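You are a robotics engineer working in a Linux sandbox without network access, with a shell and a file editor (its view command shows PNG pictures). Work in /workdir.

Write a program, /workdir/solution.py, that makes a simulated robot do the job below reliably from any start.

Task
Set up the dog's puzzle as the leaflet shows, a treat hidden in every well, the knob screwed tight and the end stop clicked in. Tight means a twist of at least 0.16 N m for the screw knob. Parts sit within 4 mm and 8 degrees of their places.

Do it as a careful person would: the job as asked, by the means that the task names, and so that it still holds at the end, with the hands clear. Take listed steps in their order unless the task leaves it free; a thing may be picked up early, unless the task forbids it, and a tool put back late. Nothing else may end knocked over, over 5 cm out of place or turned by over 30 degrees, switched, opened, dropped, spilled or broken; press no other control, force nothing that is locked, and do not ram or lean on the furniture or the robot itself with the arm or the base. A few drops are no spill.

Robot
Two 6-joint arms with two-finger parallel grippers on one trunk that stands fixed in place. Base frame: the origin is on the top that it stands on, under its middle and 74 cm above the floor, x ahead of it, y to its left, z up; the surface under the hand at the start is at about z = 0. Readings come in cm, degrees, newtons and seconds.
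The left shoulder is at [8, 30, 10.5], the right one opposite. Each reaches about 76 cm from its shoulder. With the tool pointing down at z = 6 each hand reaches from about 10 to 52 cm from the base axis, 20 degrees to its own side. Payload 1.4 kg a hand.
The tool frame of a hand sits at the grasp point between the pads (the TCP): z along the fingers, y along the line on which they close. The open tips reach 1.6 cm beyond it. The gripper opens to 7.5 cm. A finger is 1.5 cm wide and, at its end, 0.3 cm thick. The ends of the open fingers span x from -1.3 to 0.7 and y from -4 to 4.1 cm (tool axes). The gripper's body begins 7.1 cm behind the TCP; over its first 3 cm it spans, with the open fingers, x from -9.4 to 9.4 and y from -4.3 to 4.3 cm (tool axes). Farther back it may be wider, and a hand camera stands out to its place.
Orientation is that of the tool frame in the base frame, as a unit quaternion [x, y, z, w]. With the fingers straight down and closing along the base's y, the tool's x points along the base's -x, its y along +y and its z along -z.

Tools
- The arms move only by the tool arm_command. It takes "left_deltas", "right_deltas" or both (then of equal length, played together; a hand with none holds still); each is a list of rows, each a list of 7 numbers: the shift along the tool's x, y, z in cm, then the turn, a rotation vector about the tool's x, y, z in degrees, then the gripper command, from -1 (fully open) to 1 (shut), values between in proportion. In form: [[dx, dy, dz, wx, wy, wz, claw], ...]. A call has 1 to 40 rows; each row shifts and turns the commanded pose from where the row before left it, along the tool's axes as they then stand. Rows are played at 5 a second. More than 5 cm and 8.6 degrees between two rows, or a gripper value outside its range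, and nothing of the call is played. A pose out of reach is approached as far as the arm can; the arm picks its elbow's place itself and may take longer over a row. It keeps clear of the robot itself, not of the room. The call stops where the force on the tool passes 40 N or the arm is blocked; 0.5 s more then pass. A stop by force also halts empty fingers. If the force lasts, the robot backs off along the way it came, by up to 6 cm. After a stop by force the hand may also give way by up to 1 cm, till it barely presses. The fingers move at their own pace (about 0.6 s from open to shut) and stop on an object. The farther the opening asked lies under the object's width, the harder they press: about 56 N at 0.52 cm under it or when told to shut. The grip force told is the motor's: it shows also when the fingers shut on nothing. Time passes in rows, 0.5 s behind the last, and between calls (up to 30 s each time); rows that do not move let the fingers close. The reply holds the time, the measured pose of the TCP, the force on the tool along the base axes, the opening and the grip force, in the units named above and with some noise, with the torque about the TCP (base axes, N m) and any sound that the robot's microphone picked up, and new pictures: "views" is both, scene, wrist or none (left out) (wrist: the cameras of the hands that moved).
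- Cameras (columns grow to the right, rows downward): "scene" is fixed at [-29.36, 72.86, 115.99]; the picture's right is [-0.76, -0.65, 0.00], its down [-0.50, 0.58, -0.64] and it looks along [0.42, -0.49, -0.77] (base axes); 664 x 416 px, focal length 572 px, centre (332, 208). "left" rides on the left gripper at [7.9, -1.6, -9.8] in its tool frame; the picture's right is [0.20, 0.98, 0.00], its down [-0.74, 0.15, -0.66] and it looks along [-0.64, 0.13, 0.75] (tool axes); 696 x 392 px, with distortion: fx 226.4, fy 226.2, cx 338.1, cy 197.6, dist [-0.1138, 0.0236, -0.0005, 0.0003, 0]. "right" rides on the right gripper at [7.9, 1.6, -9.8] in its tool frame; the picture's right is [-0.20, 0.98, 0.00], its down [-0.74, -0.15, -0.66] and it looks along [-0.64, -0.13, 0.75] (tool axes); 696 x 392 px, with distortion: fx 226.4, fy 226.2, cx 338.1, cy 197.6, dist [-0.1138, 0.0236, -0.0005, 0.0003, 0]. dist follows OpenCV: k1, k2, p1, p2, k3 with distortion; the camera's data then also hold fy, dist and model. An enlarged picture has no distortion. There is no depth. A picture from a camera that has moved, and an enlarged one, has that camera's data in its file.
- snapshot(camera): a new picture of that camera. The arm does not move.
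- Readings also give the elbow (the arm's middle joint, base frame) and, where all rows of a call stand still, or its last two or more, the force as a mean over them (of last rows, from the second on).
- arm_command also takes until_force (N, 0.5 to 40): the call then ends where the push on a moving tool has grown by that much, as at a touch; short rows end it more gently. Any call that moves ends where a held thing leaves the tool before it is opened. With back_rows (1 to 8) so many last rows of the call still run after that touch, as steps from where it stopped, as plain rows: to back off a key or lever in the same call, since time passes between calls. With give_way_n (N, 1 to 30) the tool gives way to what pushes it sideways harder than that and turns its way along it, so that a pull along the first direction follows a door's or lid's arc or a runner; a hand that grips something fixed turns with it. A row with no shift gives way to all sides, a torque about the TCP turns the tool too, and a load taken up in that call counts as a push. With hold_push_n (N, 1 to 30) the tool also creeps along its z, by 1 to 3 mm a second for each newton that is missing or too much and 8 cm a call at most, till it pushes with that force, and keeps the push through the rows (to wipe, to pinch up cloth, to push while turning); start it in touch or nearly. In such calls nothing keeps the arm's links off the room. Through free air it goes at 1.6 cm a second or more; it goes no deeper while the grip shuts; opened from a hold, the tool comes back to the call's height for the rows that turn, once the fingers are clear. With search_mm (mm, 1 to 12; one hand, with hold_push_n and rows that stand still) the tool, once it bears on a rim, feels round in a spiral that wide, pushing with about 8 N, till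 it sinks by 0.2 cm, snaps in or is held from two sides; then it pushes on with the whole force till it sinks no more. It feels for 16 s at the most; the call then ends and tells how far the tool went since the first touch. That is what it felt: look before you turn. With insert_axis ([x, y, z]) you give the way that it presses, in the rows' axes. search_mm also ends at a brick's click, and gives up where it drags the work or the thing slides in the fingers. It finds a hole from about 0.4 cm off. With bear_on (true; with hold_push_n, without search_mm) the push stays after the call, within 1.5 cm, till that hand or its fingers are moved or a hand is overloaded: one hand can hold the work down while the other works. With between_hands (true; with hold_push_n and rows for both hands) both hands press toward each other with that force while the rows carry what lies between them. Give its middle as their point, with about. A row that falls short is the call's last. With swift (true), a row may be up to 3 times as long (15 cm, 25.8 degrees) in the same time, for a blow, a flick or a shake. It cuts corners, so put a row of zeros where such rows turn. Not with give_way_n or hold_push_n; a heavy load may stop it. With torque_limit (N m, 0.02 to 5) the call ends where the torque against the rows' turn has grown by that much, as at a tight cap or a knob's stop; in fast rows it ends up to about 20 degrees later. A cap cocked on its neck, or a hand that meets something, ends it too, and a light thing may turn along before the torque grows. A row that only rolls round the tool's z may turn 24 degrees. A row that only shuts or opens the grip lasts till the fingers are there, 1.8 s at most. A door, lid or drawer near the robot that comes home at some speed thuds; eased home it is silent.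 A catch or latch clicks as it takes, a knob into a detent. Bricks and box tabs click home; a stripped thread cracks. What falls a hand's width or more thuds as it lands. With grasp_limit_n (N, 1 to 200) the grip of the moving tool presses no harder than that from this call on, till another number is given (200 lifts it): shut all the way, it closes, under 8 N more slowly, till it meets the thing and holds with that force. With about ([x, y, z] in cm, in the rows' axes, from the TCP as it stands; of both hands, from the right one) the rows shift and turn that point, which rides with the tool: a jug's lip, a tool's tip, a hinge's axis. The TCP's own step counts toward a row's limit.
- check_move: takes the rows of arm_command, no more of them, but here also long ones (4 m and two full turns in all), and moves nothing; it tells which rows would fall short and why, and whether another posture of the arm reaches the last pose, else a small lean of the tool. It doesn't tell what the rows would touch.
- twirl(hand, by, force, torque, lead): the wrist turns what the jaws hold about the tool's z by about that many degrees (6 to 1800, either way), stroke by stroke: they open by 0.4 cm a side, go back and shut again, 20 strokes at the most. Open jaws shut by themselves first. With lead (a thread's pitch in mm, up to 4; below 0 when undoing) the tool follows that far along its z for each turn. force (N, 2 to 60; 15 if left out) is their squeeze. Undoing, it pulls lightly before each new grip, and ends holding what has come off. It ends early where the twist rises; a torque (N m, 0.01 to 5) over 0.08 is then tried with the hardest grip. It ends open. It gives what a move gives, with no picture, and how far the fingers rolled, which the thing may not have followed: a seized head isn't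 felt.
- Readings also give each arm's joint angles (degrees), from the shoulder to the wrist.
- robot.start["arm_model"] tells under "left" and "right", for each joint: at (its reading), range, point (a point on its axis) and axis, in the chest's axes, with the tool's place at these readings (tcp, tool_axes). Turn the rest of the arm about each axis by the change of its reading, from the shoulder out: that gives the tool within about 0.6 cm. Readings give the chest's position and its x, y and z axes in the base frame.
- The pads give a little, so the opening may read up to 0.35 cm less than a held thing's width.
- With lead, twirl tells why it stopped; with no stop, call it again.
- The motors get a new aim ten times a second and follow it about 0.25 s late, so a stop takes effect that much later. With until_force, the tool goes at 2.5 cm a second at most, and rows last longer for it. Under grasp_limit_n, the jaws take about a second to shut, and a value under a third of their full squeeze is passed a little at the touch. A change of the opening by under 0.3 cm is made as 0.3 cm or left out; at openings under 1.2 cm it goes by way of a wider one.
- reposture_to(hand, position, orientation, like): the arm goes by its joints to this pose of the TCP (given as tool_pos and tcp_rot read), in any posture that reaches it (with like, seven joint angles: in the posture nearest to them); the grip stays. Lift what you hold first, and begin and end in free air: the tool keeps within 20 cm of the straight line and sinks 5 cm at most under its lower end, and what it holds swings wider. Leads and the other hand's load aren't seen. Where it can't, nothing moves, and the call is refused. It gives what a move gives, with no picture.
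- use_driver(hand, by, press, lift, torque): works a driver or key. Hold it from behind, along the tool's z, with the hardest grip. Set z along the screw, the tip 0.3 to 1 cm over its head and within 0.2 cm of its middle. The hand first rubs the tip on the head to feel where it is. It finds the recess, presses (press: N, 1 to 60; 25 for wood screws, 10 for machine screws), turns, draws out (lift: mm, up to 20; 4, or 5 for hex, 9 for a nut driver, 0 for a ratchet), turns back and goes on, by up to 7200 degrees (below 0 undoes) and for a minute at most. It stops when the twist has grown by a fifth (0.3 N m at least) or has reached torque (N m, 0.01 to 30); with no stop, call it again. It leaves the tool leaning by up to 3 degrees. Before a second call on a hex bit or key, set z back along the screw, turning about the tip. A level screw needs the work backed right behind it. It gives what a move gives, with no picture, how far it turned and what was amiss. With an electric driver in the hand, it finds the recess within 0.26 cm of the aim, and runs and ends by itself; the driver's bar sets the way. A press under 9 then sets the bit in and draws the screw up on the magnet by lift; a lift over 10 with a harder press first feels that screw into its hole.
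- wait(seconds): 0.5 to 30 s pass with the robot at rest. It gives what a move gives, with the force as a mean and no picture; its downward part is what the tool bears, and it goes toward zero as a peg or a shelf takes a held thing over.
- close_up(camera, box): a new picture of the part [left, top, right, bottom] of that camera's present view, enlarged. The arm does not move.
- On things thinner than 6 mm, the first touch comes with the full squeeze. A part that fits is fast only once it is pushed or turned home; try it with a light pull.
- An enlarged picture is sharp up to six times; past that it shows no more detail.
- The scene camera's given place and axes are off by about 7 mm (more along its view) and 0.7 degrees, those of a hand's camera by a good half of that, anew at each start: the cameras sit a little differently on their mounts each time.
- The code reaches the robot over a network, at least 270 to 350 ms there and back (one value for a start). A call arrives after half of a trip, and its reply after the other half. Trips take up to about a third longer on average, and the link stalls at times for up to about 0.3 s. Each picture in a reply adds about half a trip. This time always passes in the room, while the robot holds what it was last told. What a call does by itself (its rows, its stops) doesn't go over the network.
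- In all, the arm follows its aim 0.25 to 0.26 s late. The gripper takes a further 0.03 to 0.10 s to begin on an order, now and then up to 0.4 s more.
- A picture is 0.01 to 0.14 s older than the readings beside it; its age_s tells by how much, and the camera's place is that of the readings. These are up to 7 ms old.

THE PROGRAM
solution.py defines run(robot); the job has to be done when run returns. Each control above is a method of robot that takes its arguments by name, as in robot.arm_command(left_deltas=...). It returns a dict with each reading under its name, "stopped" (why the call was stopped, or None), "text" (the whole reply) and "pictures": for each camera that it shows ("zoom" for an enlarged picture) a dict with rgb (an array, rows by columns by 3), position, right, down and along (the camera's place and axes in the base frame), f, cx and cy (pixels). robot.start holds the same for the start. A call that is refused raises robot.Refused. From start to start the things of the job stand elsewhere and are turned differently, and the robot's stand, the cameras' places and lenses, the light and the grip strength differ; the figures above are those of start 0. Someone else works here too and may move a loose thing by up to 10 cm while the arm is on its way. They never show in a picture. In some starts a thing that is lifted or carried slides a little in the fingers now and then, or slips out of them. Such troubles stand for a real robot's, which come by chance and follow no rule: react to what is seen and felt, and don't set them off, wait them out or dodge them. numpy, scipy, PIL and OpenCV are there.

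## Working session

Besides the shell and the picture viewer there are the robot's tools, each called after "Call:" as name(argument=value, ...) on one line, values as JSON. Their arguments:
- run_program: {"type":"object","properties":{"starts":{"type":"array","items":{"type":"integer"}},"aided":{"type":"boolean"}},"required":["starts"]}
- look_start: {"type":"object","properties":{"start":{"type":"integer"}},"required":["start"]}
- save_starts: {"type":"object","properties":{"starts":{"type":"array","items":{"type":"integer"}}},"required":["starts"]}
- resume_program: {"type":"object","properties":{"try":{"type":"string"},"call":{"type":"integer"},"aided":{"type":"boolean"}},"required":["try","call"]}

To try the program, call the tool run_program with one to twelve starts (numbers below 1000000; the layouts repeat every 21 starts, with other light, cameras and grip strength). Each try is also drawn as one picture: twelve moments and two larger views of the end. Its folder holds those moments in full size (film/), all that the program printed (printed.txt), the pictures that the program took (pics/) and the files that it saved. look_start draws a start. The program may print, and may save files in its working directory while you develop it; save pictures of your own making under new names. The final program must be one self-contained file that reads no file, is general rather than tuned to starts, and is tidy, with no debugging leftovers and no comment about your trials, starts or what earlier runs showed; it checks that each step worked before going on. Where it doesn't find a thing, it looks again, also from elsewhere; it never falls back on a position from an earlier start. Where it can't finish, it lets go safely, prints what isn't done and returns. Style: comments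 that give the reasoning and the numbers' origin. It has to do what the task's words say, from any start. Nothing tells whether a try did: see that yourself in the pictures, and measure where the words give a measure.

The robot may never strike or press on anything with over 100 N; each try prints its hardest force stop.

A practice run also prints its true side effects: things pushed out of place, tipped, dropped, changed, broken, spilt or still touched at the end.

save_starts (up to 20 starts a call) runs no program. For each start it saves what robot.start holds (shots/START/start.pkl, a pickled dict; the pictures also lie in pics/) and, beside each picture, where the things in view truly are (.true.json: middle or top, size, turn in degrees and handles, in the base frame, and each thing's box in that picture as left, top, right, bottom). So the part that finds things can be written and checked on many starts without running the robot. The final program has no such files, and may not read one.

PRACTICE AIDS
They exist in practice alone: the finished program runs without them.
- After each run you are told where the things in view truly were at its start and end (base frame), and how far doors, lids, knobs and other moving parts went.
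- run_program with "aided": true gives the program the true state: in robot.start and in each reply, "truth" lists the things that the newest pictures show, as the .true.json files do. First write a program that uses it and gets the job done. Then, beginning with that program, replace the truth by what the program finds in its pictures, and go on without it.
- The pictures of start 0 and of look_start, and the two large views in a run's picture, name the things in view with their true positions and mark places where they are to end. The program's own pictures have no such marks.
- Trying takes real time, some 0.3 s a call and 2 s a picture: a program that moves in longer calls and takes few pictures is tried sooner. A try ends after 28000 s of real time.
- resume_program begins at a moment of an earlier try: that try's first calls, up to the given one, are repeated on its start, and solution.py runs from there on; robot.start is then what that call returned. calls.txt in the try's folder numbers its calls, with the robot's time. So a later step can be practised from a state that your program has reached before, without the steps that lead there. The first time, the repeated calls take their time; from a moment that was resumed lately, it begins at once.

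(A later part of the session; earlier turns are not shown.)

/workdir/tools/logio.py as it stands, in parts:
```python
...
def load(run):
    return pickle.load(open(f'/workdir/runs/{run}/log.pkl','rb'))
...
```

```bash
cd /workdir && cat src/d_arm.py exp/rec.py exp/e3.py exp/e3run.py tools/build.sh tools/dev.py tools/logio.py tools/mont.py
```

```text
# ---------------------------------------------------------------------------
# The arms: their kinematics, where they truly are, and how to move them.
# ---------------------------------------------------------------------------

class Linkage:
    """Closed-form kinematics from robot.start['arm_model']. The joints are, alike for both arms:
    swing about z, shoulder, elbow and wrist pitch, wrist yaw, and roll."""

    def __init__(self, start, name):
        model = start['arm_model'][name]
        self.sign = -1 if name == 'left' else 1
        points = np.array(model['point']) + start['chest position']
        q = self.from_readings(model['at'])
        self.base = np.r_[points[0, :2], points[1, 2]]
        local = (points - self.base) @ rz(q[0])
        self.stem = local[1, 0]
        self.upper, self.fore = norm(local[3] - local[1]), norm(local[4] - local[3])
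        self.bend = bearing((local[4] - local[3])[::-2]) - q[1] - q[2]
        self.wrist = (local[5] - local[4]) @ ry(q[1:4].sum())[:, 2]
        self.tip = np.zeros(3)
        self.tip = apply(inv(self.tool(q)), np.array(model['tcp']) + start['chest position'])
        ends = np.array([self.from_readings(end) for end in np.array(model['range']).T])
        self.low, self.high = ends.min(0), ends.max(0)

    def from_readings(self, j):
        return np.array([self.sign * j[0], j[1], j[3], j[4], self.sign * (j[5] - 90), self.sign * j[6]])

    def chain(self, q):
        """The joints' places and axes, and the tool's pose."""
        R = rz(q[0])
        shoulder = self.base + R[:, 0] * self.stem
        elbow = shoulder + R @ ry(q[1])[:, 2] * self.upper
        wrist = elbow + R @ ry(q[1] + q[2] + self.bend)[:, 2] * self.fore
        pitched = R @ ry(q[1] + q[2] + q[3])
        hub = wrist + pitched[:, 2] * self.wrist
        hand = pitched @ rx(q[4]) @ rz(q[5])
        return (np.array([self.base, shoulder, elbow, wrist, hub, hub]),
                np.array([R[:, 2], R[:, 1], R[:, 1], R[:, 1], pitched[:, 0], hand[:, 2]]),
                pose(hand, hub + hand @ self.tip))

    def tool(self, q):
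        return self.chain(q)[2]

    def joints(self, T):
        """The elbow-up posture for a tool pose, whatever the joints' limits; None if too far."""
        hub = T[:3, 3] - T[:3, :3] @ self.tip - self.base
        swing = bearing(hub)
        R = rz(swing).T @ T[:3, :3]
        pitch = np.degrees(np.arctan2(R[0, 2], R[2, 2])) % 360
        v = rz(swing).T @ hub - ry(pitch)[:, 2] * self.wrist - [self.stem, 0, 0]
        c = (v @ v - self.upper ** 2 - self.fore ** 2) / (2 * self.upper * self.fore)
        if abs(c) > 1:
            return None
        fold = np.arccos(c)
        shoulder = bearing(v[::-2]) - bearing([self.upper + self.fore * c, self.fore * np.sin(fold)])
        elbow = np.degrees(fold) - self.bend
        return np.array([swing, shoulder, elbow, pitch - shoulder - elbow,
                         np.degrees(np.arcsin(-R[1, 2])), bearing(R[1, 1::-1])])

    def weight_torques(self, q):
        """N m about each joint, from rough masses (kg) of the links and the hand."""
        places, axes, T = self.chain(q)
        centres = np.array([places[1:3].mean(0), places[2:4].mean(0), places[3:5].mean(0),
                            apply(T, [-3.5, 0, -10])])
        masses = np.array([1.5, 1.0, 0.5, 1.0]) * (np.arange(4) >= np.array([0, 0, 1, 2, 3, 3])[:, None])
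        lever = masses @ centres - masses.sum(1)[:, None] * places
        return 0.098 * (lever[:, 0] * axes[:, 1] - lever[:, 1] * axes[:, 0])


class Calibration:
    """A Kalman filter over the board's place and each arm's reading errors.

    An arm's true pose is its read one with: an offset at each joint, flex under the arm's weight,
    backlash against the last motion, a base that stands a little off, and a local rest that fades
    as the arm moves on. The camera's mount error comes on top. Every view of the board measures
    their sum, and every view of the fingers the mount."""

    OFFSET, FLEX, LASH, BASE, LOCAL, MOUNT = (slice(6 * i, 6 * i + 6) for i in range(6))
    MEAN = np.array([[0, .4, 0, 0, 0, 0], [0, .04, .07, .5, .6, .6], [-.15, -.04, 0, -.02, -.02, -.05],
                     [0] * 6, [0] * 6, [0] * 6]).ravel()
    SIGMA = np.array([[.6, .7, .7, 2, 2, 2], [1e-3, .03, .05, .3, .5, .6], [.04] * 6,
                      [.7, .7, .4, .6, .9, .3], [.03, .03, .03, .07, .07, .07], [.35] * 3 + [.4] * 3]).ravel()

    def __init__(self):
        self.x = np.r_[np.zeros(3), self.MEAN, self.MEAN]
        self.P = spread(1, 1, 1, *self.SIGMA, *self.SIGMA)

    @staticmethod
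    def span(arm):
        first = 3 if arm.name == 'left' else 39
        return slice(first, first + 36)

    @property
    def board(self):
        return pose(rz(self.x[2]), [*self.x[:2], 0])

    def reset_board(self, x, y, yaw, sigma):
        self.x[:3] = x, y, yaw
        self.P[:3] = self.P[:, :3] = 0
        self.P[:3, :3] = spread(sigma, sigma, 1.5 * sigma)

    def fade(self, arm, travel):
        k = np.arange(len(self.x))[self.span(arm)][self.LOCAL]
        keep = np.exp(-travel / 25)
        self.x[k] *= keep
        self.P[k] *= keep
        self.P[:, k] *= keep
        self.P[k, k] += (1 - keep ** 2) * self.SIGMA[self.LOCAL] ** 2

    def chain(self, arm, q, sense):
        x, link = self.x[self.span(arm)], arm.link
        places, axes, T = link.chain(q + x[self.OFFSET] + x[self.FLEX] * link.weight_torques(q)
                                     + x[self.LASH] * sense)
        stand = shift(*link.base) @ from_step(x[self.BASE]) @ shift(*-link.base)
        return apply(stand, places), axes @ stand[:3, :3].T, stand @ T @ from_step(x[self.LOCAL])

    def mount(self, arm):
        return arm.mount @ from_step(self.x[self.span(arm)][self.MOUNT])

    def camera(self, arm, q, sense):
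        """The camera's true pose, and its step (in its own frame) for a step of each unknown."""
        places, axes, T = self.chain(arm, q, sense)
        C = T @ self.mount(arm)
        back = adjoint(inv(C))
        turns = back @ np.r_[np.radians(np.cross(places, axes)).T, axes.T]
        H = np.zeros((6, len(self.x)))
        H[:, self.span(arm)] = np.c_[turns, turns * arm.link.weight_torques(q), turns * sense,
                                     back @ adjoint(shift(*arm.link.base)), back @ adjoint(T), np.eye(6)]
        return C, H

    def board_seen(self, arm, q, sense):
        """The board's pose in the camera's frame, and its steps likewise."""
        C, H = self.camera(arm, q, sense)
        H = -adjoint(inv(self.board) @ C) @ H
        H[:2, :2], H[5, 2] = rz(-self.x[2])[:2, :2], 1
        return inv(C) @ self.board, H

    def update(self, predict, fit):
        """Take in a fit of what `predict` gives; iterated, as the first errors are degrees."""
        x0 = self.x.copy()
        for _ in range(3):
            T, H = predict()
            gain = self.P @ H.T @ np.linalg.solve(np.eye(6) + fit.information @ H @ self.P @ H.T,
                                                  fit.information)
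            self.x = x0 + gain @ (to_step(inv(T) @ fit.T) + H @ (self.x - x0))
        self.P = self.P - gain @ H @ self.P
        self.P = (self.P + self.P.T) / 2


def upright(position, yaw, lean=0.0, toward=None):
    """A tool pose with the fingers down and the camera looking toward the bearing `yaw`;
    `lean` tips the fingers toward the bearing `toward`."""
    toward = yaw if toward is None else toward
    return pose(rz(toward) @ ry(-lean) @ rz(yaw - toward) @ ry(180), position)


class Arm:
    """One arm. `q` is its posture as read and `aim` the posture that it is commanded to."""

    OPEN = 7.5
    # Friction leaves each joint short of its command by about this much (degrees).
    FRICTION = np.array([0.3, 0.6, 0.5, 0.45, 0.25, 0.45])

    def __init__(self, robot, name, calibration):
        self.robot, self.name, self.calibration = robot, name, calibration
        self.link = Linkage(robot.start, name)
        self.q = self.link.joints(self.read_pose(robot.start))
        self.aim, self.doubt = self.q.copy(), 0.5
        self.sense = np.zeros(6)
        self.claw, self.gap = -1.0, self.OPEN
        self.held = None
        self.reply = robot.start
        self.white = None
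        self.mounts = []
        self.take(robot.start)

    def read_pose(self, reply):
        return pose(Rotation.from_quat(reply[self.name + '_tcp_rot']).as_matrix(), reply[self.name + '_tool_pos'])

    def take(self, reply):
        """Note a reply's readings."""
        read = self.read_pose(reply)
        q = self.link.joints(read)
        if q is None:
            q = self.link.from_readings(reply[self.name + '_joint angles'])
        moved = q - self.q
        # The gears' play is taken up within about 0.3 degrees.
        self.sense = np.clip(self.sense + np.sign(moved) * np.maximum(np.abs(moved) - 0.05, 0) / 0.15, -1, 1)
        self.calibration.fade(self, np.abs(moved).max())
        self.q, self.reply, self.gap = q, reply, reply[self.name + '_finger_gap']
        if self.name in (reply.get('pictures') or {}) and len(self.mounts) < 12:
            self.mounts.append(inv(read) @ View(reply['pictures'][self.name]).told)
            self.mount = self.mounts[0] @ from_step(np.mean([to_step(inv(self.mounts[0]) @ M)
                                                             for M in self.mounts], 0))
        return moved

    def tool(self, q=None):
        """Where the tool truly is, now or at the readings q."""
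        return self.calibration.chain(self, self.q if q is None else q, self.sense)[2]

    def solve(self, T, margin=2.0):
        """The readings at which the tool truly has the pose T; None beyond the joints' limits."""
        want = q = self.link.joints(T)
        for _ in range(2):
            if q is None or (q < self.link.low - 6).any() or (q > self.link.high + 6).any():
                return None
            got = self.link.joints(self.tool(q))
            q = None if got is None else q + want - got
        if q is None or (q < self.link.low + margin).any() or (q > self.link.high - margin).any():
            return None
        return q

    def command(self, rows, **options):
        reply = self.robot.arm_command(**{self.name + '_deltas': rows}, **options)
        return reply, self.take(reply)

    def still(self, count=1):
        return [[0.0] * 6 + [self.claw]] * count

    def lose_aim(self):
        """After a stop or a call that steers itself, the command is known only from the readings."""
        self.aim, self.doubt = self.q + self.FRICTION * self.sense * 0.5, 1.0

    def follow(self, postures, rest=1, free=True, **options):
        """One row for each posture. Each joint is led by its friction, so that it arrives.
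        Returns why the arm stopped, or None."""
        rows, aim, last = [], self.aim, self.q
        for q in postures:
            step = q - last
            led = q + self.FRICTION * np.sign(step)
            # A joint that need not move keeps its command, or it would be dragged off.
            led = np.where(np.abs(step) > 0.04, led, aim + step)
            led = np.clip(led, self.link.low + 0.3, self.link.high - 0.3)
            delta = to_step(inv(self.link.tool(aim)) @ self.link.tool(led))
            parts = int(max(norm(delta[:3]) / 4.7, norm(delta[3:]) / 8.2)) + 1
            for k in range(parts):
                a, b = (self.link.tool(aim + (led - aim) * j / parts) for j in (k, k + 1))
                rows.append([*map(float, to_step(inv(a) @ b)), self.claw])
            aim, last = led, q
        rows += self.still(rest)
        views = options.pop('views', None)
        before = self.q
        for first in range(0, len(rows), 40):
            extra = {'views': views} if views and first + 40 >= len(rows) else {}
            reply, _ = self.command(rows[first:first + 40], **options, **extra)
            if reply['stopped']:
                self.lose_aim()
                return reply['stopped']
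        self.aim = aim
        if len(postures) > 1:
            ending = postures[-1] - postures[max(len(postures) - 3, 0)]
            self.sense = np.where(np.abs(ending) > 0.5, np.sign(ending), self.sense)
        if free:
            # Where a joint was driven, it rests one friction short of the true command.
            driven = np.abs(aim - last) > 0.9 * self.FRICTION
            driven &= np.abs(last - before) > 0.04
            self.aim = aim + driven * self.doubt * (self.q - last)
            self.doubt = max(0.6 * self.doubt, 0.6)
        return None

    def line(self, T, step=2.0, start=None):
        """Postures along the straight way to the true pose T; None if it leaves the arm's reach."""
        start = self.tool(start)
        delta = to_step(inv(start) @ T)
        n = int(max(norm(delta[:3]) / step, norm(delta[3:]) / 5)) + 1
        postures = [self.solve(start @ from_step(delta * (k + 1) / n), 0.8) for k in range(n)]
        return None if any(q is None for q in postures) else postures

    def grip(self, gap, force=None, rows=2):
        self.claw = float(np.clip(1 - 2 * gap / self.OPEN, -1, 1))
        self.command(self.still(rows), **({'grasp_limit_n': force} if force else {}))

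    def view(self, picture=None):
        """A picture of the hand's camera, with the camera's true pose."""
        picture = picture or self.robot.snapshot(camera=self.name)['pictures'][self.name]
        view = View(picture, self.white)
        view.arm, view.sense = self, self.sense
        view.q = self.link.joints(view.told @ inv(self.mount))
        view.pose = self.calibration.camera(self, view.q, view.sense)[0]
        return view

import pickle, cv2
class Rec:
    """development only: records every call and reply"""
    def __init__(s, robot):
        s.r = robot; s.start = robot.start; s.Refused = robot.Refused; s.log = [('start', {}, s._pack(robot.start))]
    def _pack(s, r):
        if not isinstance(r, dict): return r
        d = dict(r)
        if d.get('pictures'):
            d['pictures'] = {k: {**{a: b for a, b in p.items() if a != 'rgb'}, 'png': cv2.imencode('.png', p['rgb'])[1].tobytes()} for k, p in d['pictures'].items()}
        return d
    def __getattr__(s, n):
        f = getattr(s.r, n)
        def g(**k):
            r = f(**k); s.log.append((n, k, s._pack(r))); return r
        return g
    def note(s, tag, **k):
        s.log.append(('note', dict(k, tag=tag), None))
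    def save(s):
        pickle.dump(s.log, open('log.pkl', 'wb'))
def board_all():
    E=Edges()
    for w in DISC_WELLS+SLIDE_WELLS: E=E+circle_edges(WELL_RADIUS,TOP,w,'dark')
    for c,w in RING_WELLS.items(): E=E+circle_edges(2.92,TOP,w,c)
    E=E+circle_edges(.76,TOP,STOP_HOLE,'dark',20)+circle_edges(.53,TOP,PEG_HOLE,'dark',20)
    for s in (-1,1): E=E+line_edges((-19,10*s,TOP),(19,10*s,TOP),(0,s,0),'wood')+line_edges((19*s,-10,TOP),(19*s,10,TOP),(s,0,0),'wood')
    return E
E0=board_all()
def edges_of(T):
    k=~covered(apply(T,E0.point),[apply(T,o) for o in RAILS],0.008)
    return E0[k&~((E0.colour=='wood')&(((inv(T)[:3,3]-E0.point)*E0.out).sum(1)>-0.5))]
rng=np.random.default_rng(0)
LOG=open('dbg.txt','w')
def log(*a): print(*a,file=LOG,flush=True)
def see(arm):
    v=arm.view(); cal=arm.calibration
    poly=np.array([[273,150],[140,262],[200,392],[460,392],[510,320],[403,170],[380,295],[255,315]],float)
    if arm.name=='right': poly[:,0]=684-poly[:,0]
    ray=v.rays(poly)*10; v.gripper=[ray[[0,1,2,7]],ray[[2,3,4,6,7]],ray[[4,5,6]]]
    pred=lambda:cal.board_seen(arm,v.q,v.sense)
    T0,H=pred(); prior=H@cal.P@H.T*2
    f=fit_pose(v,edges_of,T0,prior,coarse_pose(v,edges_of,T0,prior,rng))
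    if f.count>60 and f.share>.7: cal.update(pred,f)
    log(arm.name,'see',f.count,round(f.share,2),to_step(inv(arm.mount@T0)@arm.mount@f.T)[3:].round(2),(apply(arm.mount@f.T@inv(arm.mount@T0),[0,0,3])-[0,0,3]).round(2))
    return v
def go(arm,T):
    q=arm.solve(T)
    if q is None: log('unreachable',T[:3,3]); return False
    n=int(np.abs(q-arm.q).max()/4)+2
    s=arm.follow([arm.q+(q-arm.q)*(1-np.cos(np.pi*(k+1)/n))/2 for k in range(n)],rest=2)
    log(arm.name,'go',s,(arm.q-q).round(2),(arm.tool()[:3,3]-T[:3,3]).round(2))
    return True
def calibrate(R,arm,b,count=8):
    arm.white=View(R.start['pictures'][arm.name]).table_colour()
    go(arm,upright(arm.link.base+[26,0,5],0)); n=0
    while n<count:
        p=np.array([b[0]+rng.uniform(-8,8),b[1]+rng.uniform(-18,18),rng.uniform(13,20)])
        az=bearing(p-arm.link.base); T=upright(p,az+rng.uniform(-90,90)*(n%2),rng.uniform(-25,10)*(n%3>0),az)
        if arm.solve(T,4) is None or norm((p-arm.link.base)[:2])<24 or p[1]*arm.link.sign>8: continue
        go(arm,T); see(arm); n+=1
def park(arm):
    go(arm,upright(arm.link.base+[24,0,5],0)); s=-arm.link.sign
    go(arm,upright(arm.link.base+[10,s*20,4],s*63))
def zoom(R,arm,P,size,tag):
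    v=arm.view(); uv=v.project(np.array([P]))[0]; h=max(size*226/norm(P-v.pose[:3,3])/2,30)
    box=[int(max(uv[0]-h*1.4,0)),int(max(uv[1]-h,0)),int(min(uv[0]+h*1.4,695)),int(min(uv[1]+h,391))]
    if box[2]-box[0]<20 or box[3]-box[1]<20: return
    R.note(tag,pose=v.pose,mount=arm.calibration.mount(arm),board=arm.calibration.board,white=arm.white,tools={a.name:a.tool() for a in ARMS},gaps={a.name:a.gap for a in ARMS})
    R.close_up(camera=arm.name,box=box)
def setup(robot):
    global ARMS
    R=Rec(robot); cal=Calibration()
    b=[t for t in robot.start['truth'] if 'board' in t['name']][0]
    cal.reset_board(*b['centre'][:2],b['yaw'],.2)
    ARMS=L,Rr=Arm(R,'left',cal),Arm(R,'right',cal)
    for arm in ARMS:
        calibrate(R,arm,b['centre']); park(arm)
    log(cal.x[:3].round(2),cal.x[3:].reshape(-1,6).round(2))
    return R,cal,L,Rr
def run(robot):
    R,cal,L,Rr=setup(robot)
    try:
        for arm in ARMS:
            # fine positioning test
            p=arm.link.base+[22,arm.link.sign*14,0]; T=upright(p,arm.link.sign*60)
            go(arm,shift(0,0,4)@T)
            for k in range(6):
                T2=shift(*rng.uniform(-1,1,2),0)@T; go(arm,shift(0,0,3)@T2); arm.follow(arm.line(T2,1.0),rest=0); out=[(arm.tool()[:3,3]-T2[:3,3]).round(2)]
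                for i in range(3):
                    arm.follow([arm.solve(T2)],rest=0); out.append((arm.tool()[:3,3]-T2[:3,3]).round(2))
                T3=shift(0,0,-.4)@T2; arm.follow(arm.line(T3,.2),rest=0); out.append((arm.tool()[:3,3]-T3[:3,3]).round(2))
                log('fine',*out)
            go(arm,upright(arm.link.base+[24,0,4],0))
            for gap in (7.5,5,2.5,0):
                arm.grip(gap,rows=4); zoom(R,arm,apply(arm.tool(),[0,0,-1]),12,'fingers')
            arm.grip(7.5); park(arm)
        # the left gripper as the right camera sees it
        go(Rr,upright([22,-22,14],60))
        for yaw in (-135,-90,-45,0,40):
            for lean in (0,):
                go(L,upright([26,8,15],yaw)); 
                for p,y,l in (([20,-10,11],70,15),([32,-10,13],110,10)):
                    if go(Rr,upright(p,y,l,bearing(np.array(p)-Rr.link.base))): zoom(R,Rr,apply(L.tool(),[-2,0,-7]),24,'gripper')
                R.note('scene',tool=L.tool())
                v=View(robot.start['pictures']['scene']); u=v.project(apply(L.tool(),[[-2,0,-9]]))[0].astype(int)
                R.close_up(camera='scene',box=[int(u[0]-90),int(u[1]-70),int(u[0]+90),int(u[1]+70)])
    finally: R.save()
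#!/bin/bash
# build.sh [experiment file]: concatenates the sources (and recorder + experiment) into solution.py
cd /workdir
if [ -z "$1" ]; then cat src/*.py > solution.py; else cat src/*.py exp/rec.py "$@" > solution.py; fi
python3 -m py_compile solution.py
import sys,glob,types
sys.path[:0]=['/workdir/tools','/workdir/exp']
from logio import *
_src=''.join(open(f).read() for f in sorted(glob.glob('/workdir/src/*.py')))
open('/workdir/tmp/sol_dev.py','w').write(_src)
sys.path.insert(0,'/workdir/tmp')
import sol_dev as S
from sol_dev import *
np.set_printoptions(suppress=True,linewidth=170,precision=3)
def draw(view,edges,T,k=1,col=(255,0,255),im=None):
    if im is None: im=cv2.resize(view.rgb.astype(np.uint8),None,fx=k,fy=k,interpolation=cv2.INTER_CUBIC)
    for u in view.pixels(apply(T,edges.point)):
        cv2.circle(im,(int((u[0]+.5)*k),int((u[1]+.5)*k)),1 if k>2 else 0,col,-1)
    return im
def sheet(ims,cols,out='/workdir/tmp/a.png'):
    h=max(i.shape[0] for i in ims);w=max(i.shape[1] for i in ims)
    M=np.zeros((h*((len(ims)+cols-1)//cols),w*cols,3),np.uint8)
    for n,i in enumerate(ims): M[n//cols*h:n//cols*h+i.shape[0],n%cols*w:n%cols*w+i.shape[1]]=i
    cv2.imwrite(out,M[...,::-1])
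import pickle,cv2,numpy as np
def unpack(p):
    p=dict(p)
    if 'png' in p: p['rgb']=cv2.imdecode(np.frombuffer(p.pop('png'),np.uint8),1)
    return p
def load(run):
    return pickle.load(open(f'/workdir/runs/{run}/log.pkl','rb'))
def pics(L,cam):
    return [(i,r,unpack(r['pictures'][cam])) for i,(n,k,r) in enumerate(L) if r and r.get('pictures') and cam in r['pictures']]
def proj(p,P):
    d=np.asarray(P,float)-p['position']; z=d@p['along']; x=d@p['right']/z; y=d@p['down']/z
    if 'dist' in p:
        k1,k2,p1,p2,k3=p['dist']; r=x*x+y*y; g=1+k1*r+k2*r*r+k3*r**3
        x,y=x*g+2*p1*x*y+p2*(r+2*x*x), y*g+p1*(r+2*y*y)+2*p2*x*y
    return np.stack([p['cx']+p['f']*x,p['cy']+p.get('fy',p['f'])*y],-1)
import sys
from PIL import Image, ImageDraw
def mont(files, out, cols=3, scale=1.0, label=True):
    ims=[Image.open(f).convert('RGB') for f in files]
    if scale!=1: ims=[i.resize((int(i.width*scale),int(i.height*scale)),Image.LANCZOS) for i in ims]
    w=max(i.width for i in ims);h=max(i.height for i in ims)
    rows=(len(ims)+cols-1)//cols
    M=Image.new('RGB',(w*cols,h*rows))
    for k,i in enumerate(ims):
        M.paste(i,((k%cols)*w,(k//cols)*h))
        if label:
            ImageDraw.Draw(M).text(((k%cols)*w+3,(k//cols)*h+3),'/'.join(files[k].split('/')[-3:]),fill=(255,255,0))
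    M.save(out)
if __name__=='__main__':
    mont(sys.argv[4:],sys.argv[1],int(sys.argv[2]),float(sys.argv[3]))
```

View /workdir/start0/pics/000_scene.png

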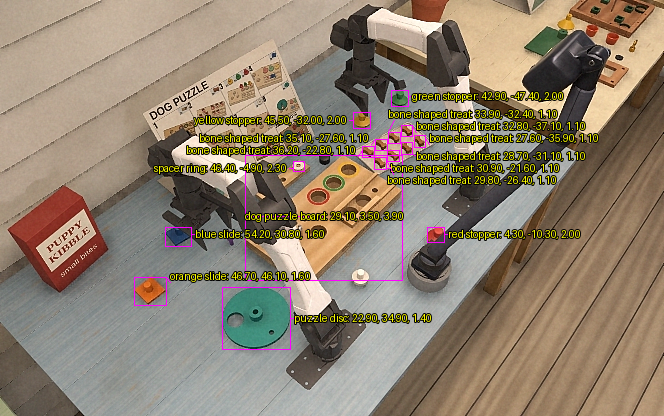

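```bash
cd /workdir && ls runs/006_start13 runs/006_start13/pics | head -80; ls shots/0 shots/0/pics; python3 -c "
import json
for t in json.load(open('shots/0/pics/000_scene.true.json')): print(t)
" 2>&1 | cut -c1-330; nproc; free -g; python3 -c "import cv2,scipy,numpy,sys;print(cv2.__version__,scipy.__version__,numpy.__version__,sys.version)"
```

```text
runs/006_start13:
calls.txt
dbg.txt
film
film.png
log.pkl
pics
printed.txt
solution.py

runs/006_start13/pics:
000_left.json
000_left.png
000_right.json
000_right.png
000_scene.json
000_scene.png
004_left.json
004_left.png
007_left.json
007_left.png
010_left.json
010_left.png
012_left.json
012_left.png
015_left.json
015_left.png
017_left.json
017_left.png
020_left.json
020_left.png
023_left.json
023_left.png
030_right.json
030_right.png
033_right.json
033_right.png
036_right.json
036_right.png
038_right.json
038_right.png
041_right.json
041_right.png
043_right.json
043_right.png
046_right.json
046_right.png
049_right.json
049_right.png
100_left.json
100_left.png
101_zoom.json
101_zoom.png
103_left.json
103_left.png
104_zoom.json
104_zoom.png
106_left.json
106_left.png
107_zoom.json
107_zoom.png
110_left.json
110_left.png
111_zoom.json
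111_zoom.png
160_right.json
160_right.png
161_zoom.json
161_zoom.png
163_right.json
163_right.png
164_zoom.json
164_zoom.png
167_right.json
167_right.png
168_zoom.json
168_zoom.png
170_right.json
170_right.png
171_zoom.json
shots/0:
pics
start.pkl

shots/0/pics:
000_left.json
000_left.png
000_left.true.json
000_right.json
000_right.png
000_right.true.json
000_scene.json
000_scene.png
000_scene.true.json
time_s
things
2
               total        used        free      shared  buff/cache   available
Mem:               3           0           3           0           0           3
Swap:              0           0           0
4.12.0 1.16.1 2.3.5 3.13.15 (main, Aug  5 2026, 12:25:43) [GCC 15.3.0]
```

```bash
cd /workdir && python3 tools/mont.py tmp/a.png 2 1.0 runs/006_start13/pics/{100_left,101_zoom,104_zoom,107_zoom,111_zoom,110_left}.png; python3 -c "
import json
for t in json.load(open('shots/0/pics/000_scene.true.json'))['things']: print(t)
" | cut -c1-300; cat runs/006_start13/pics/101_zoom.json; cat runs/006_start13/pics/100_left.json
```

```text
{'name': 'dog puzzle board', 'centre': [29.1, 3.5, 3.9], 'size': [38.0, 20.0, 7.9], 'yaw': -89.0, 'tilt': 0, 'foot_top_z': [0.0, 7.9], 'box': [245, 155, 402, 280]}
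{'name': 'bone shaped treat', 'centre': [30.9, -21.6, 1.1], 'size': [3.4, 1.9, 1.4], 'yaw': -15.0, 'tilt': 0, 'foot_top_z': [0.4, 1.8], 'box': [374, 157, 386, 169]}
{'name': 'bone shaped treat', 'centre': [29.8, -26.4, 1.1], 'size': [3.4, 1.9, 1.4], 'yaw': -9.0, 'tilt': 0, 'foot_top_z': [0.4, 1.8], 'box': [387, 150, 399, 161]}
{'name': 'bone shaped treat', 'centre': [28.7, -31.1, 1.1], 'size': [3.4, 1.9, 1.4], 'yaw': -17.0, 'tilt': 0, 'foot_top_z': [0.4, 1.8], 'box': [401, 142, 412, 154]}
{'name': 'bone shaped treat', 'centre': [27.6, -35.9, 1.1], 'size': [3.4, 1.9, 1.4], 'yaw': -21.0, 'tilt': 0, 'foot_top_z': [0.4, 1.8], 'box': [414, 135, 425, 147]}
{'name': 'bone shaped treat', 'centre': [36.2, -22.8, 1.1], 'size': [3.4, 1.9, 1.4], 'yaw': -5.0, 'tilt': 0, 'foot_top_z': [0.4, 1.8], 'box': [362, 146, 374, 157]}
{'name': 'bone shaped treat', 'centre': [35.1, -27.6, 1.1], 'size': [3.4, 1.9, 1.4], 'yaw': -12.0, 'tilt': 0, 'foot_top_z': [0.4, 1.8], 'box': [375, 139, 387, 150]}
{'name': 'bone shaped treat', 'centre': [33.9, -32.4, 1.1], 'size': [3.4, 1.9, 1.4], 'yaw': -11.0, 'tilt': 0, 'foot_top_z': [0.4, 1.8], 'box': [388, 132, 400, 143]}
{'name': 'bone shaped treat', 'centre': [32.8, -37.1, 1.1], 'size': [3.4, 1.9, 1.4], 'yaw': -12.0, 'tilt': 0, 'foot_top_z': [0.4, 1.8], 'box': [401, 125, 412, 136]}
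{'name': 'red stopper', 'centre': [4.3, -10.3, 2.0], 'size': [5.1, 5.1, 3.9], 'yaw': 16.0, 'tilt': 0, 'foot_top_z': [0.0, 3.9], 'box': [427, 227, 444, 242]}
{'name': 'green stopper', 'centre': [42.9, -47.4, 2.0], 'size': [5.1, 5.1, 3.9], 'yaw': -100.0, 'tilt': 0, 'foot_top_z': [0.0, 3.9], 'box': [391, 90, 408, 106]}
{'name': 'yellow stopper', 'centre': [45.5, -32.0, 2.0], 'size': [5.1, 5.1, 3.9], 'yaw': -9.0, 'tilt': 0, 'foot_top_z': [0.0, 3.9], 'box': [353, 112, 370, 128]}
{'name': 'blue slide', 'centre': [54.2, 30.8, 1.6], 'size': [5.4, 5.0, 3.2], 'yaw': 80.0, 'tilt': 0, 'foot_top_z': [0.0, 3.2], 'box': [165, 227, 191, 246]}
{'name': 'orange slide', 'centre': [46.7, 46.1, 1.6], 'size': [5.4, 5.0, 3.2], 'yaw': 177.0, 'tilt': 0, 'foot_top_z': [0.0, 3.2], 'box': [134, 277, 166, 305]}
{'name': 'spacer ring', 'centre': [46.4, -4.9, 2.3], 'size': [3.2, 3.0, 0.5], 'yaw': -92.0, 'tilt': 0, 'foot_top_z': [2.0, 2.5], 'box': [293, 161, 304, 171]}
{'name': 'puzzle disc', 'centre': [22.9, 34.9, 1.4], 'size': [15.2, 15.2, 2.8], 'yaw': 143.0, 'tilt': 0, 'foot_top_z': [0.0, 2.8], 'box': [222, 287, 290, 349]}
{"position": [22.5, 28.9, 24.25], "right": [-0.1826, 0.9831, 0.0143], "down": [0.7638, 0.1327, 0.6316], "along": [0.619, 0.1262, -0.7752], "f": 349.2, "cx": 360.5, "cy": 191.8, "age_s": 0.039}{"position": [22.5, 28.9, 24.25], "right": [-0.1826, 0.9831, 0.0143], "down": [0.7639, 0.1326, 0.6315], "along": [0.6189, 0.1262, -0.7752], "f": 226.4, "cx": 338.1, "cy": 197.6, "fy": 226.2, "dist": [-0.1138, 0.0236, -0.0005, 0.0003, 0], "model": "radial", "age_s": 0.049}
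```

View /workdir/tmp/a.png

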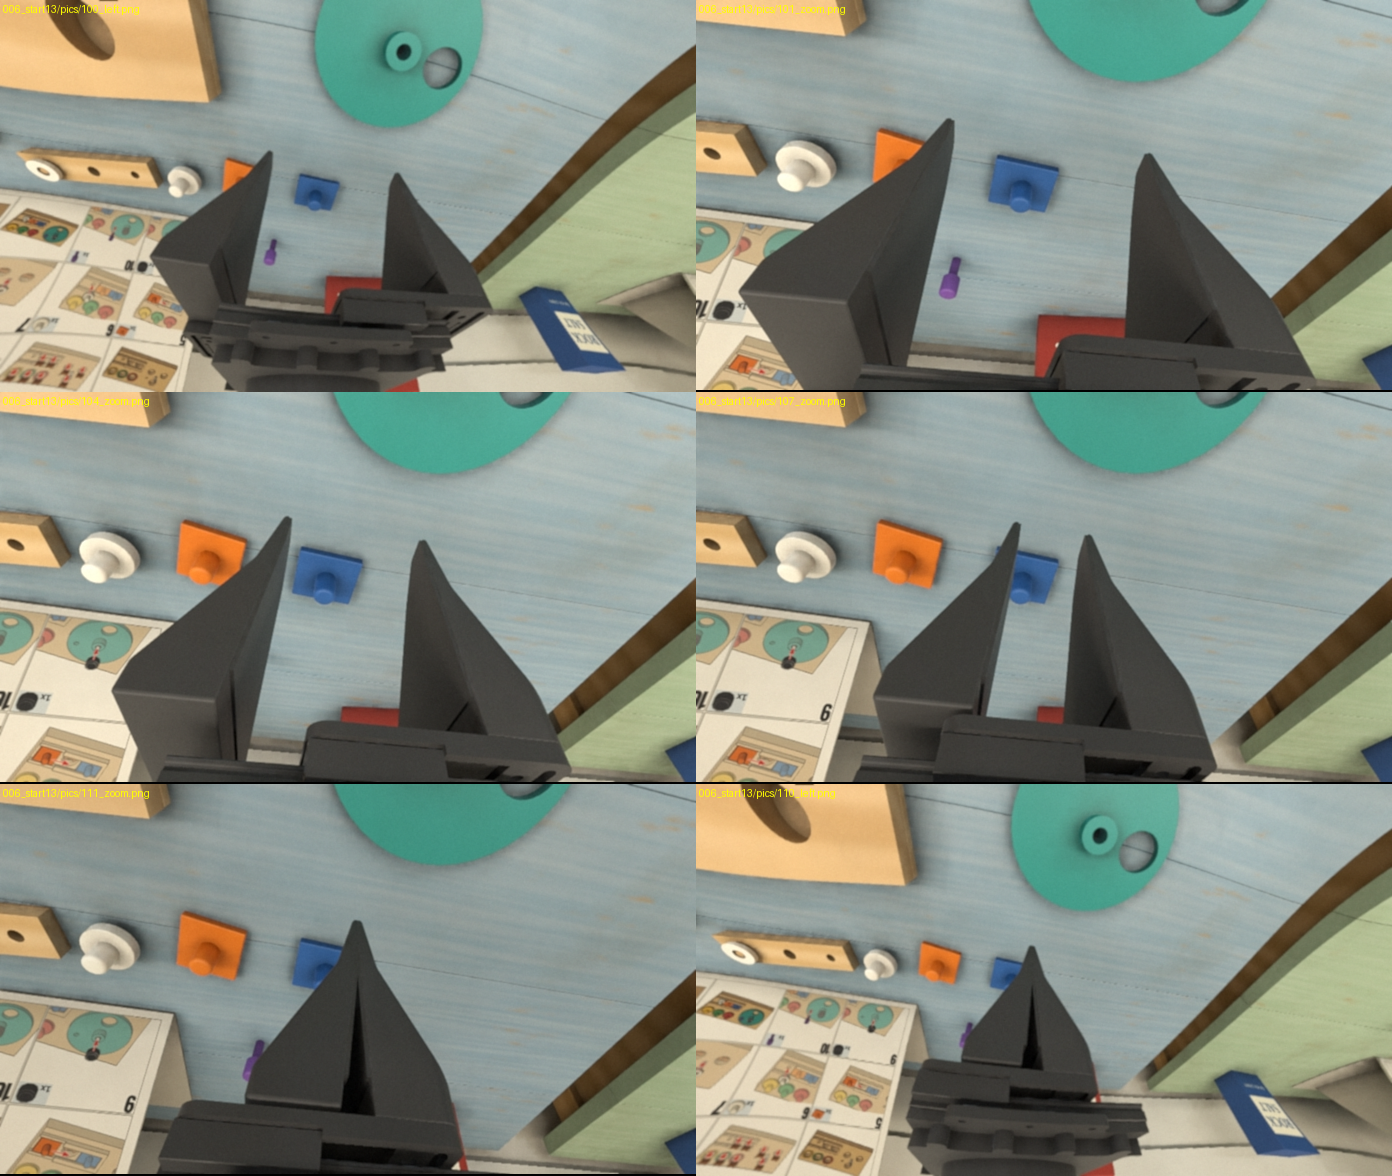

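```bash
cd /workdir && python3 - <<'E'
import json,glob
for s in (13,7):
    seen={}
    for f in glob.glob(f'shots/{s}/pics/*.true.json'):
        for t in json.load(open(f))['things']:
            seen[(t['name'],tuple(t.get('centre',t.get('top',()))))]=t
    print(s)
    for k,t in sorted(seen.items()): print('  ',k,t.get('size'),t.get('yaw'),{a:b for a,b in t.items() if a not in('name','centre','size','yaw','tilt','box')})
E
cat runs/006_start13/printed.txt | tail -5; cat runs/006_start13/dbg.txt | head -60 | cut -c1-200; python3 tools/mont.py tmp/a.png 2 1.0 shots/13/pics/000_{scene,left,right}.png shots/7/pics/000_scene.png
```

```text
13
   ('blue slide', (42.4, 30.0, 1.6)) [5.4, 5.0, 3.2] -93.0 {'foot_top_z': [0.0, 3.2]}
   ('bone shaped treat', (15.4, -34.2, 1.1)) [3.4, 1.9, 1.4] 7.0 {'foot_top_z': [0.4, 1.8]}
   ('bone shaped treat', (16.1, -39.0, 1.1)) [3.4, 1.9, 1.4] 13.0 {'foot_top_z': [0.4, 1.8]}
   ('bone shaped treat', (16.9, -43.8, 1.1)) [3.4, 1.9, 1.4] 5.0 {'foot_top_z': [0.4, 1.8]}
   ('bone shaped treat', (17.7, -48.7, 1.1)) [3.4, 1.9, 1.4] 1.0 {'foot_top_z': [0.4, 1.8]}
   ('bone shaped treat', (20.7, -33.3, 1.1)) [3.4, 1.9, 1.4] 17.0 {'foot_top_z': [0.4, 1.8]}
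   ('bone shaped treat', (21.5, -38.2, 1.1)) [3.4, 1.9, 1.4] 10.0 {'foot_top_z': [0.4, 1.8]}
   ('bone shaped treat', (22.2, -43.0, 1.1)) [3.4, 1.9, 1.4] 12.0 {'foot_top_z': [0.4, 1.8]}
   ('bone shaped treat', (23.0, -47.8, 1.1)) [3.4, 1.9, 1.4] 10.0 {'foot_top_z': [0.4, 1.8]}
   ('dog puzzle board', (23.0, -1.6, 3.9)) [38.0, 20.0, 7.9] -84.0 {'foot_top_z': [0.0, 7.9]}
   ('locking peg', (54.6, 24.5, 2.3)) [1.8, 1.8, 4.6] -124.0 {'foot_top_z': [0.0, 4.6]}
   ('orange slide', (42.1, 20.1, 1.6)) [5.4, 5.0, 3.2] -10.0 {'foot_top_z': [0.0, 3.2]}
   ('puzzle disc', (23.6, 34.8, 1.4)) [15.2, 15.2, 2.8] 173.0 {'foot_top_z': [0.0, 2.8]}
   ('red stopper', (41.5, -20.8, 2.0)) [5.1, 5.1, 3.9] -9.0 {'foot_top_z': [0.0, 3.9]}
   ('spacer ring', (44.3, -6.2, 2.3)) [3.2, 3.0, 0.5] -85.0 {'foot_top_z': [2.0, 2.5]}
   ('yellow stopper', (40.0, -13.5, 2.0)) [5.1, 5.1, 3.9] -97.0 {'foot_top_z': [0.0, 3.9]}
7
   ('blue slide', (59.5, 17.0, 1.6)) [5.4, 5.0, 3.2] 78.0 {'foot_top_z': [0.0, 3.2]}
   ('bone shaped treat', (11.5, -54.3, 1.1)) [3.4, 1.9, 1.4] -33.0 {'foot_top_z': [0.4, 1.8]}
   ('bone shaped treat', (13.6, -49.9, 1.1)) [3.4, 1.9, 1.4] -29.0 {'foot_top_z': [0.4, 1.8]}
   ('bone shaped treat', (15.7, -45.5, 1.1)) [3.4, 1.9, 1.4] -21.0 {'foot_top_z': [0.4, 1.8]}
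   ('bone shaped treat', (16.4, -56.6, 1.1)) [3.4, 1.9, 1.4] -24.0 {'foot_top_z': [0.4, 1.8]}
   ('bone shaped treat', (17.8, -41.0, 1.1)) [3.4, 1.9, 1.4] -27.0 {'foot_top_z': [0.4, 1.8]}
   ('bone shaped treat', (18.5, -52.2, 1.1)) [3.4, 1.9, 1.4] -23.0 {'foot_top_z': [0.4, 1.8]}
   ('bone shaped treat', (20.6, -47.8, 1.1)) [3.4, 1.9, 1.4] -24.0 {'foot_top_z': [0.4, 1.8]}
   ('bone shaped treat', (22.7, -43.4, 1.1)) [3.4, 1.9, 1.4] -17.0 {'foot_top_z': [0.4, 1.8]}
   ('dog puzzle board', (25.2, -11.2, 3.9)) [38.0, 20.0, 7.9] -87.0 {'foot_top_z': [0.0, 7.9]}
   ('green stopper', (34.1, -43.2, 2.0)) [5.1, 5.1, 3.9] 47.0 {'foot_top_z': [0.0, 3.9]}
   ('orange slide', (44.9, 2.9, 1.6)) [5.4, 5.0, 3.2] 96.0 {'foot_top_z': [0.0, 3.2]}
   ('puzzle disc', (26.5, 23.8, 1.4)) [15.2, 15.2, 2.8] -28.0 {'foot_top_z': [0.0, 2.8]}
   ('red stopper', (48.6, -46.9, 2.0)) [5.1, 5.1, 3.9] -177.0 {'foot_top_z': [0.0, 3.9]}
   ('spacer ring', (41.2, -16.8, 2.3)) [3.2, 3.0, 0.5] -94.0 {'foot_top_z': [2.0, 2.5]}
   ('yellow stopper', (45.3, -55.1, 2.0)) [5.1, 5.1, 3.9] -143.0 {'foot_top_z': [0.0, 3.9]}
left go None [ 0.13 -0.09  0.19  0.15  0.12  0.35] [-0.13 -0.03 -0.04]
left go None [-0.05 -0.09  0.44 -0.04 -0.21  0.51] [ 0.02  0.26 -0.12]
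left see 343 0.96 [-1.71  0.95 -1.61] [0.31 0.45 0.51]
left go None [ 0.16  0.48 -0.82  0.12 -0.07 -0.04] [ 0.23 -0.2   0.13]
left see 283 0.93 [ 0.41 -0.04  0.14] [-0.26 -0.31 -0.28]
left go None [ 0.24  0.35 -0.14 -0.13 -0.04  0.16] [ 0.09 -0.11 -0.12]
left see 336 0.92 [-0.2  -0.1  -0.07] [ 0.01 -0.05  0.05]
left go None [-0.11  0.02  0.25 -0.08 -0.23  0.15] [ 0.06  0.14 -0.08]
left see 304 0.88 [-0.13  0.01 -0.05] [ 0.07  0.   -0.03]
left go None [-0.1  -0.34 -0.22 -0.09  0.17 -0.12] [-0.03 -0.11  0.24]
left see 376 0.97 [-0.05 -0.08 -0.03] [-0.01  0.02  0.02]
left go None [ 0.34  0.21 -0.12  0.06 -0.1   0.21] [ 0.08 -0.01 -0.03]
left see 313 0.98 [-0.01  0.01 -0.03] [ 0.02  0.02 -0.  ]
left go None [ 0.02 -0.35  0.66 -0.07 -0.28 -0.24] [-0.16  0.21 -0.06]
left see 365 0.92 [-0.02  0.   -0.04] [-0.   -0.05 -0.02]
left go None [ 0.05 -0.12  0.   -0.18  0.12  0.09] [0.1  0.03 0.04]
left see 351 0.93 [-0.15  0.07 -0.02] [-0.01  0.08  0.02]
left go None [-0.41  0.09 -0.07  0.16 -0.76 -0.44] [-0.02 -0.1   0.01]
left go None [ 0.09 -0.17  0.38 -0.24 -0.32 -0.32] [-0.13 -0.01 -0.1 ]
right go None [ 0.05 -0.04  0.28 -0.1  -0.46  0.17] [-0.06  0.09 -0.07]
right go None [-0.08  0.3   0.17  0.22  0.11  0.47] [-0.07 -0.1  -0.17]
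right see 397 0.98 [-0.82  2.64  1.01] [ 0.06  0.64 -0.08]
right go None [ 0.02 -0.55  0.25 -0.25  0.01 -0.26] [-0.01 -0.03  0.07]
right see 368 0.99 [ 0.04  0.49 -0.15] [-0.4  -0.13 -0.16]
right go None [-0.03 -0.51  0.98 -0.47  0.02 -0.02] [-0.   -0.14 -0.01]
right see 258 0.98 [-0.22  0.32 -0.01] [-0.14  0.01  0.03]
right go None [ 0.18  0.21 -0.1  -0.14  0.26  0.28] [-0.13  0.17 -0.09]
right see 346 0.99 [ 0.01 -0.02 -0.05] [-0.01 -0.03  0.02]
right go None [-0.11  0.37 -0.4   0.48 -0.2  -0.01] [ 0.01 -0.03 -0.  ]
right see 356 0.99 [ 0.02 -0.04 -0.04] [-0.04 -0.04  0.02]
right go None [-0.02  0.    0.1   0.07  0.04 -0.12] [ 0.23 -0.16 -0.08]
right see 379 0.93 [-0.06 -0.05 -0.03] [ 0.01  0.02 -0.04]
right go None [ 0.03 -0.16  0.19  0.02  0.21  0.2 ] [-0.18  0.    0.01]
right see 355 0.92 [-0.   -0.06  0.01] [ 0.02 -0.03  0.01]
right go None [ 0.02  0.09 -0.36  0.3  -0.02 -0.31] [ 0.   -0.01  0.1 ]
right see 388 0.97 [0.01 0.02 0.01] [-0.03  0.01 -0.  ]
right go None [ 0.03 -0.23  0.68 -0.73  0.17  0.13] [ 0.02 -0.03 -0.2 ]
right go None [ 0.13 -0.11  0.35 -0.03  0.17 -0.07] [-0.06  0.12 -0.09]
[ 22.99  -1.62 -84.23] [[ 0.23  0.47 -0.37 -1.22  0.66 -1.03]
 [ 0.    0.04  0.06  0.59  0.58  0.61]
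 [-0.14 -0.03 -0.01 -0.03 -0.03 -0.05]
 [-0.66 -0.05  0.03  0.41 -1.24  0.06]
 [ 0.   -0.   -0.    0.   -0.   -0.  ]
 [ 0.18  0.31  0.03  0.35  0.24  0.06]
 [ 0.21  0.5   0.21  1.54  1.6   1.27]
 [ 0.    0.05  0.08  0.73  0.62  0.6 ]
 [-0.18 -0.04 -0.01 -0.03 -0.03 -0.04]
 [ 0.84  0.24 -0.39 -0.02 -1.21  0.04]
 [ 0.    0.   -0.   -0.   -0.   -0.  ]
 [ 0.16  0.01  0.02  0.07 -0.03 -0.01]]
left go None [-0.05 -0.2   0.    0.46  0.7   0.32] [-0.2   0.06  0.11]
left go None [-0.19 -0.14 -0.35 -0.02  0.14  0.05] [ 0.03 -0.19  0.17]
fine [ 0.11 -0.15  0.09] [-0.09 -0.    0.  ] [-0.07  0.03  0.02] [-0.01 -0.01 -0.05] [ 0.05 -0.03  0.1 ]
left go None [-0.01  0.01  0.03  0.11  0.01  0.12] [ 0.04  0.12 -0.01]
fine [0.06 0.05 0.12] [0.02 0.07 0.01] [-0.07  0.02  0.01] [ 0.12 -0.1  -0.04] [-0.06 -0.03 -0.29]
left go None [-0.24 -0.03  0.25  0.18 -0.06  0.04] [-0.18  0.01 -0.08]
fine [ 0.05 -0.05  0.05] [ 0.06 -0.02  0.06] [ 0.06 -0.03  0.03] [-0.1   0.13  0.01] [ 0.13 -0.06 -0.01]
left go None [-0.29  0.05 -0.02  0.13  0.04 -0.16] [-0.09 -0.09 -0.05]
fine [-0.   -0.05  0.1 ] [ 0.04 -0.02 -0.08] [ 0.03  0.   -0.14] [-0.02  0.15 -0.04] [ 0.17 -0.05  0.18]
left go None [ 0.1  -0.16  0.48 -0.13 -0.05 -0.05] [-0.14  0.02 -0.11]
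```

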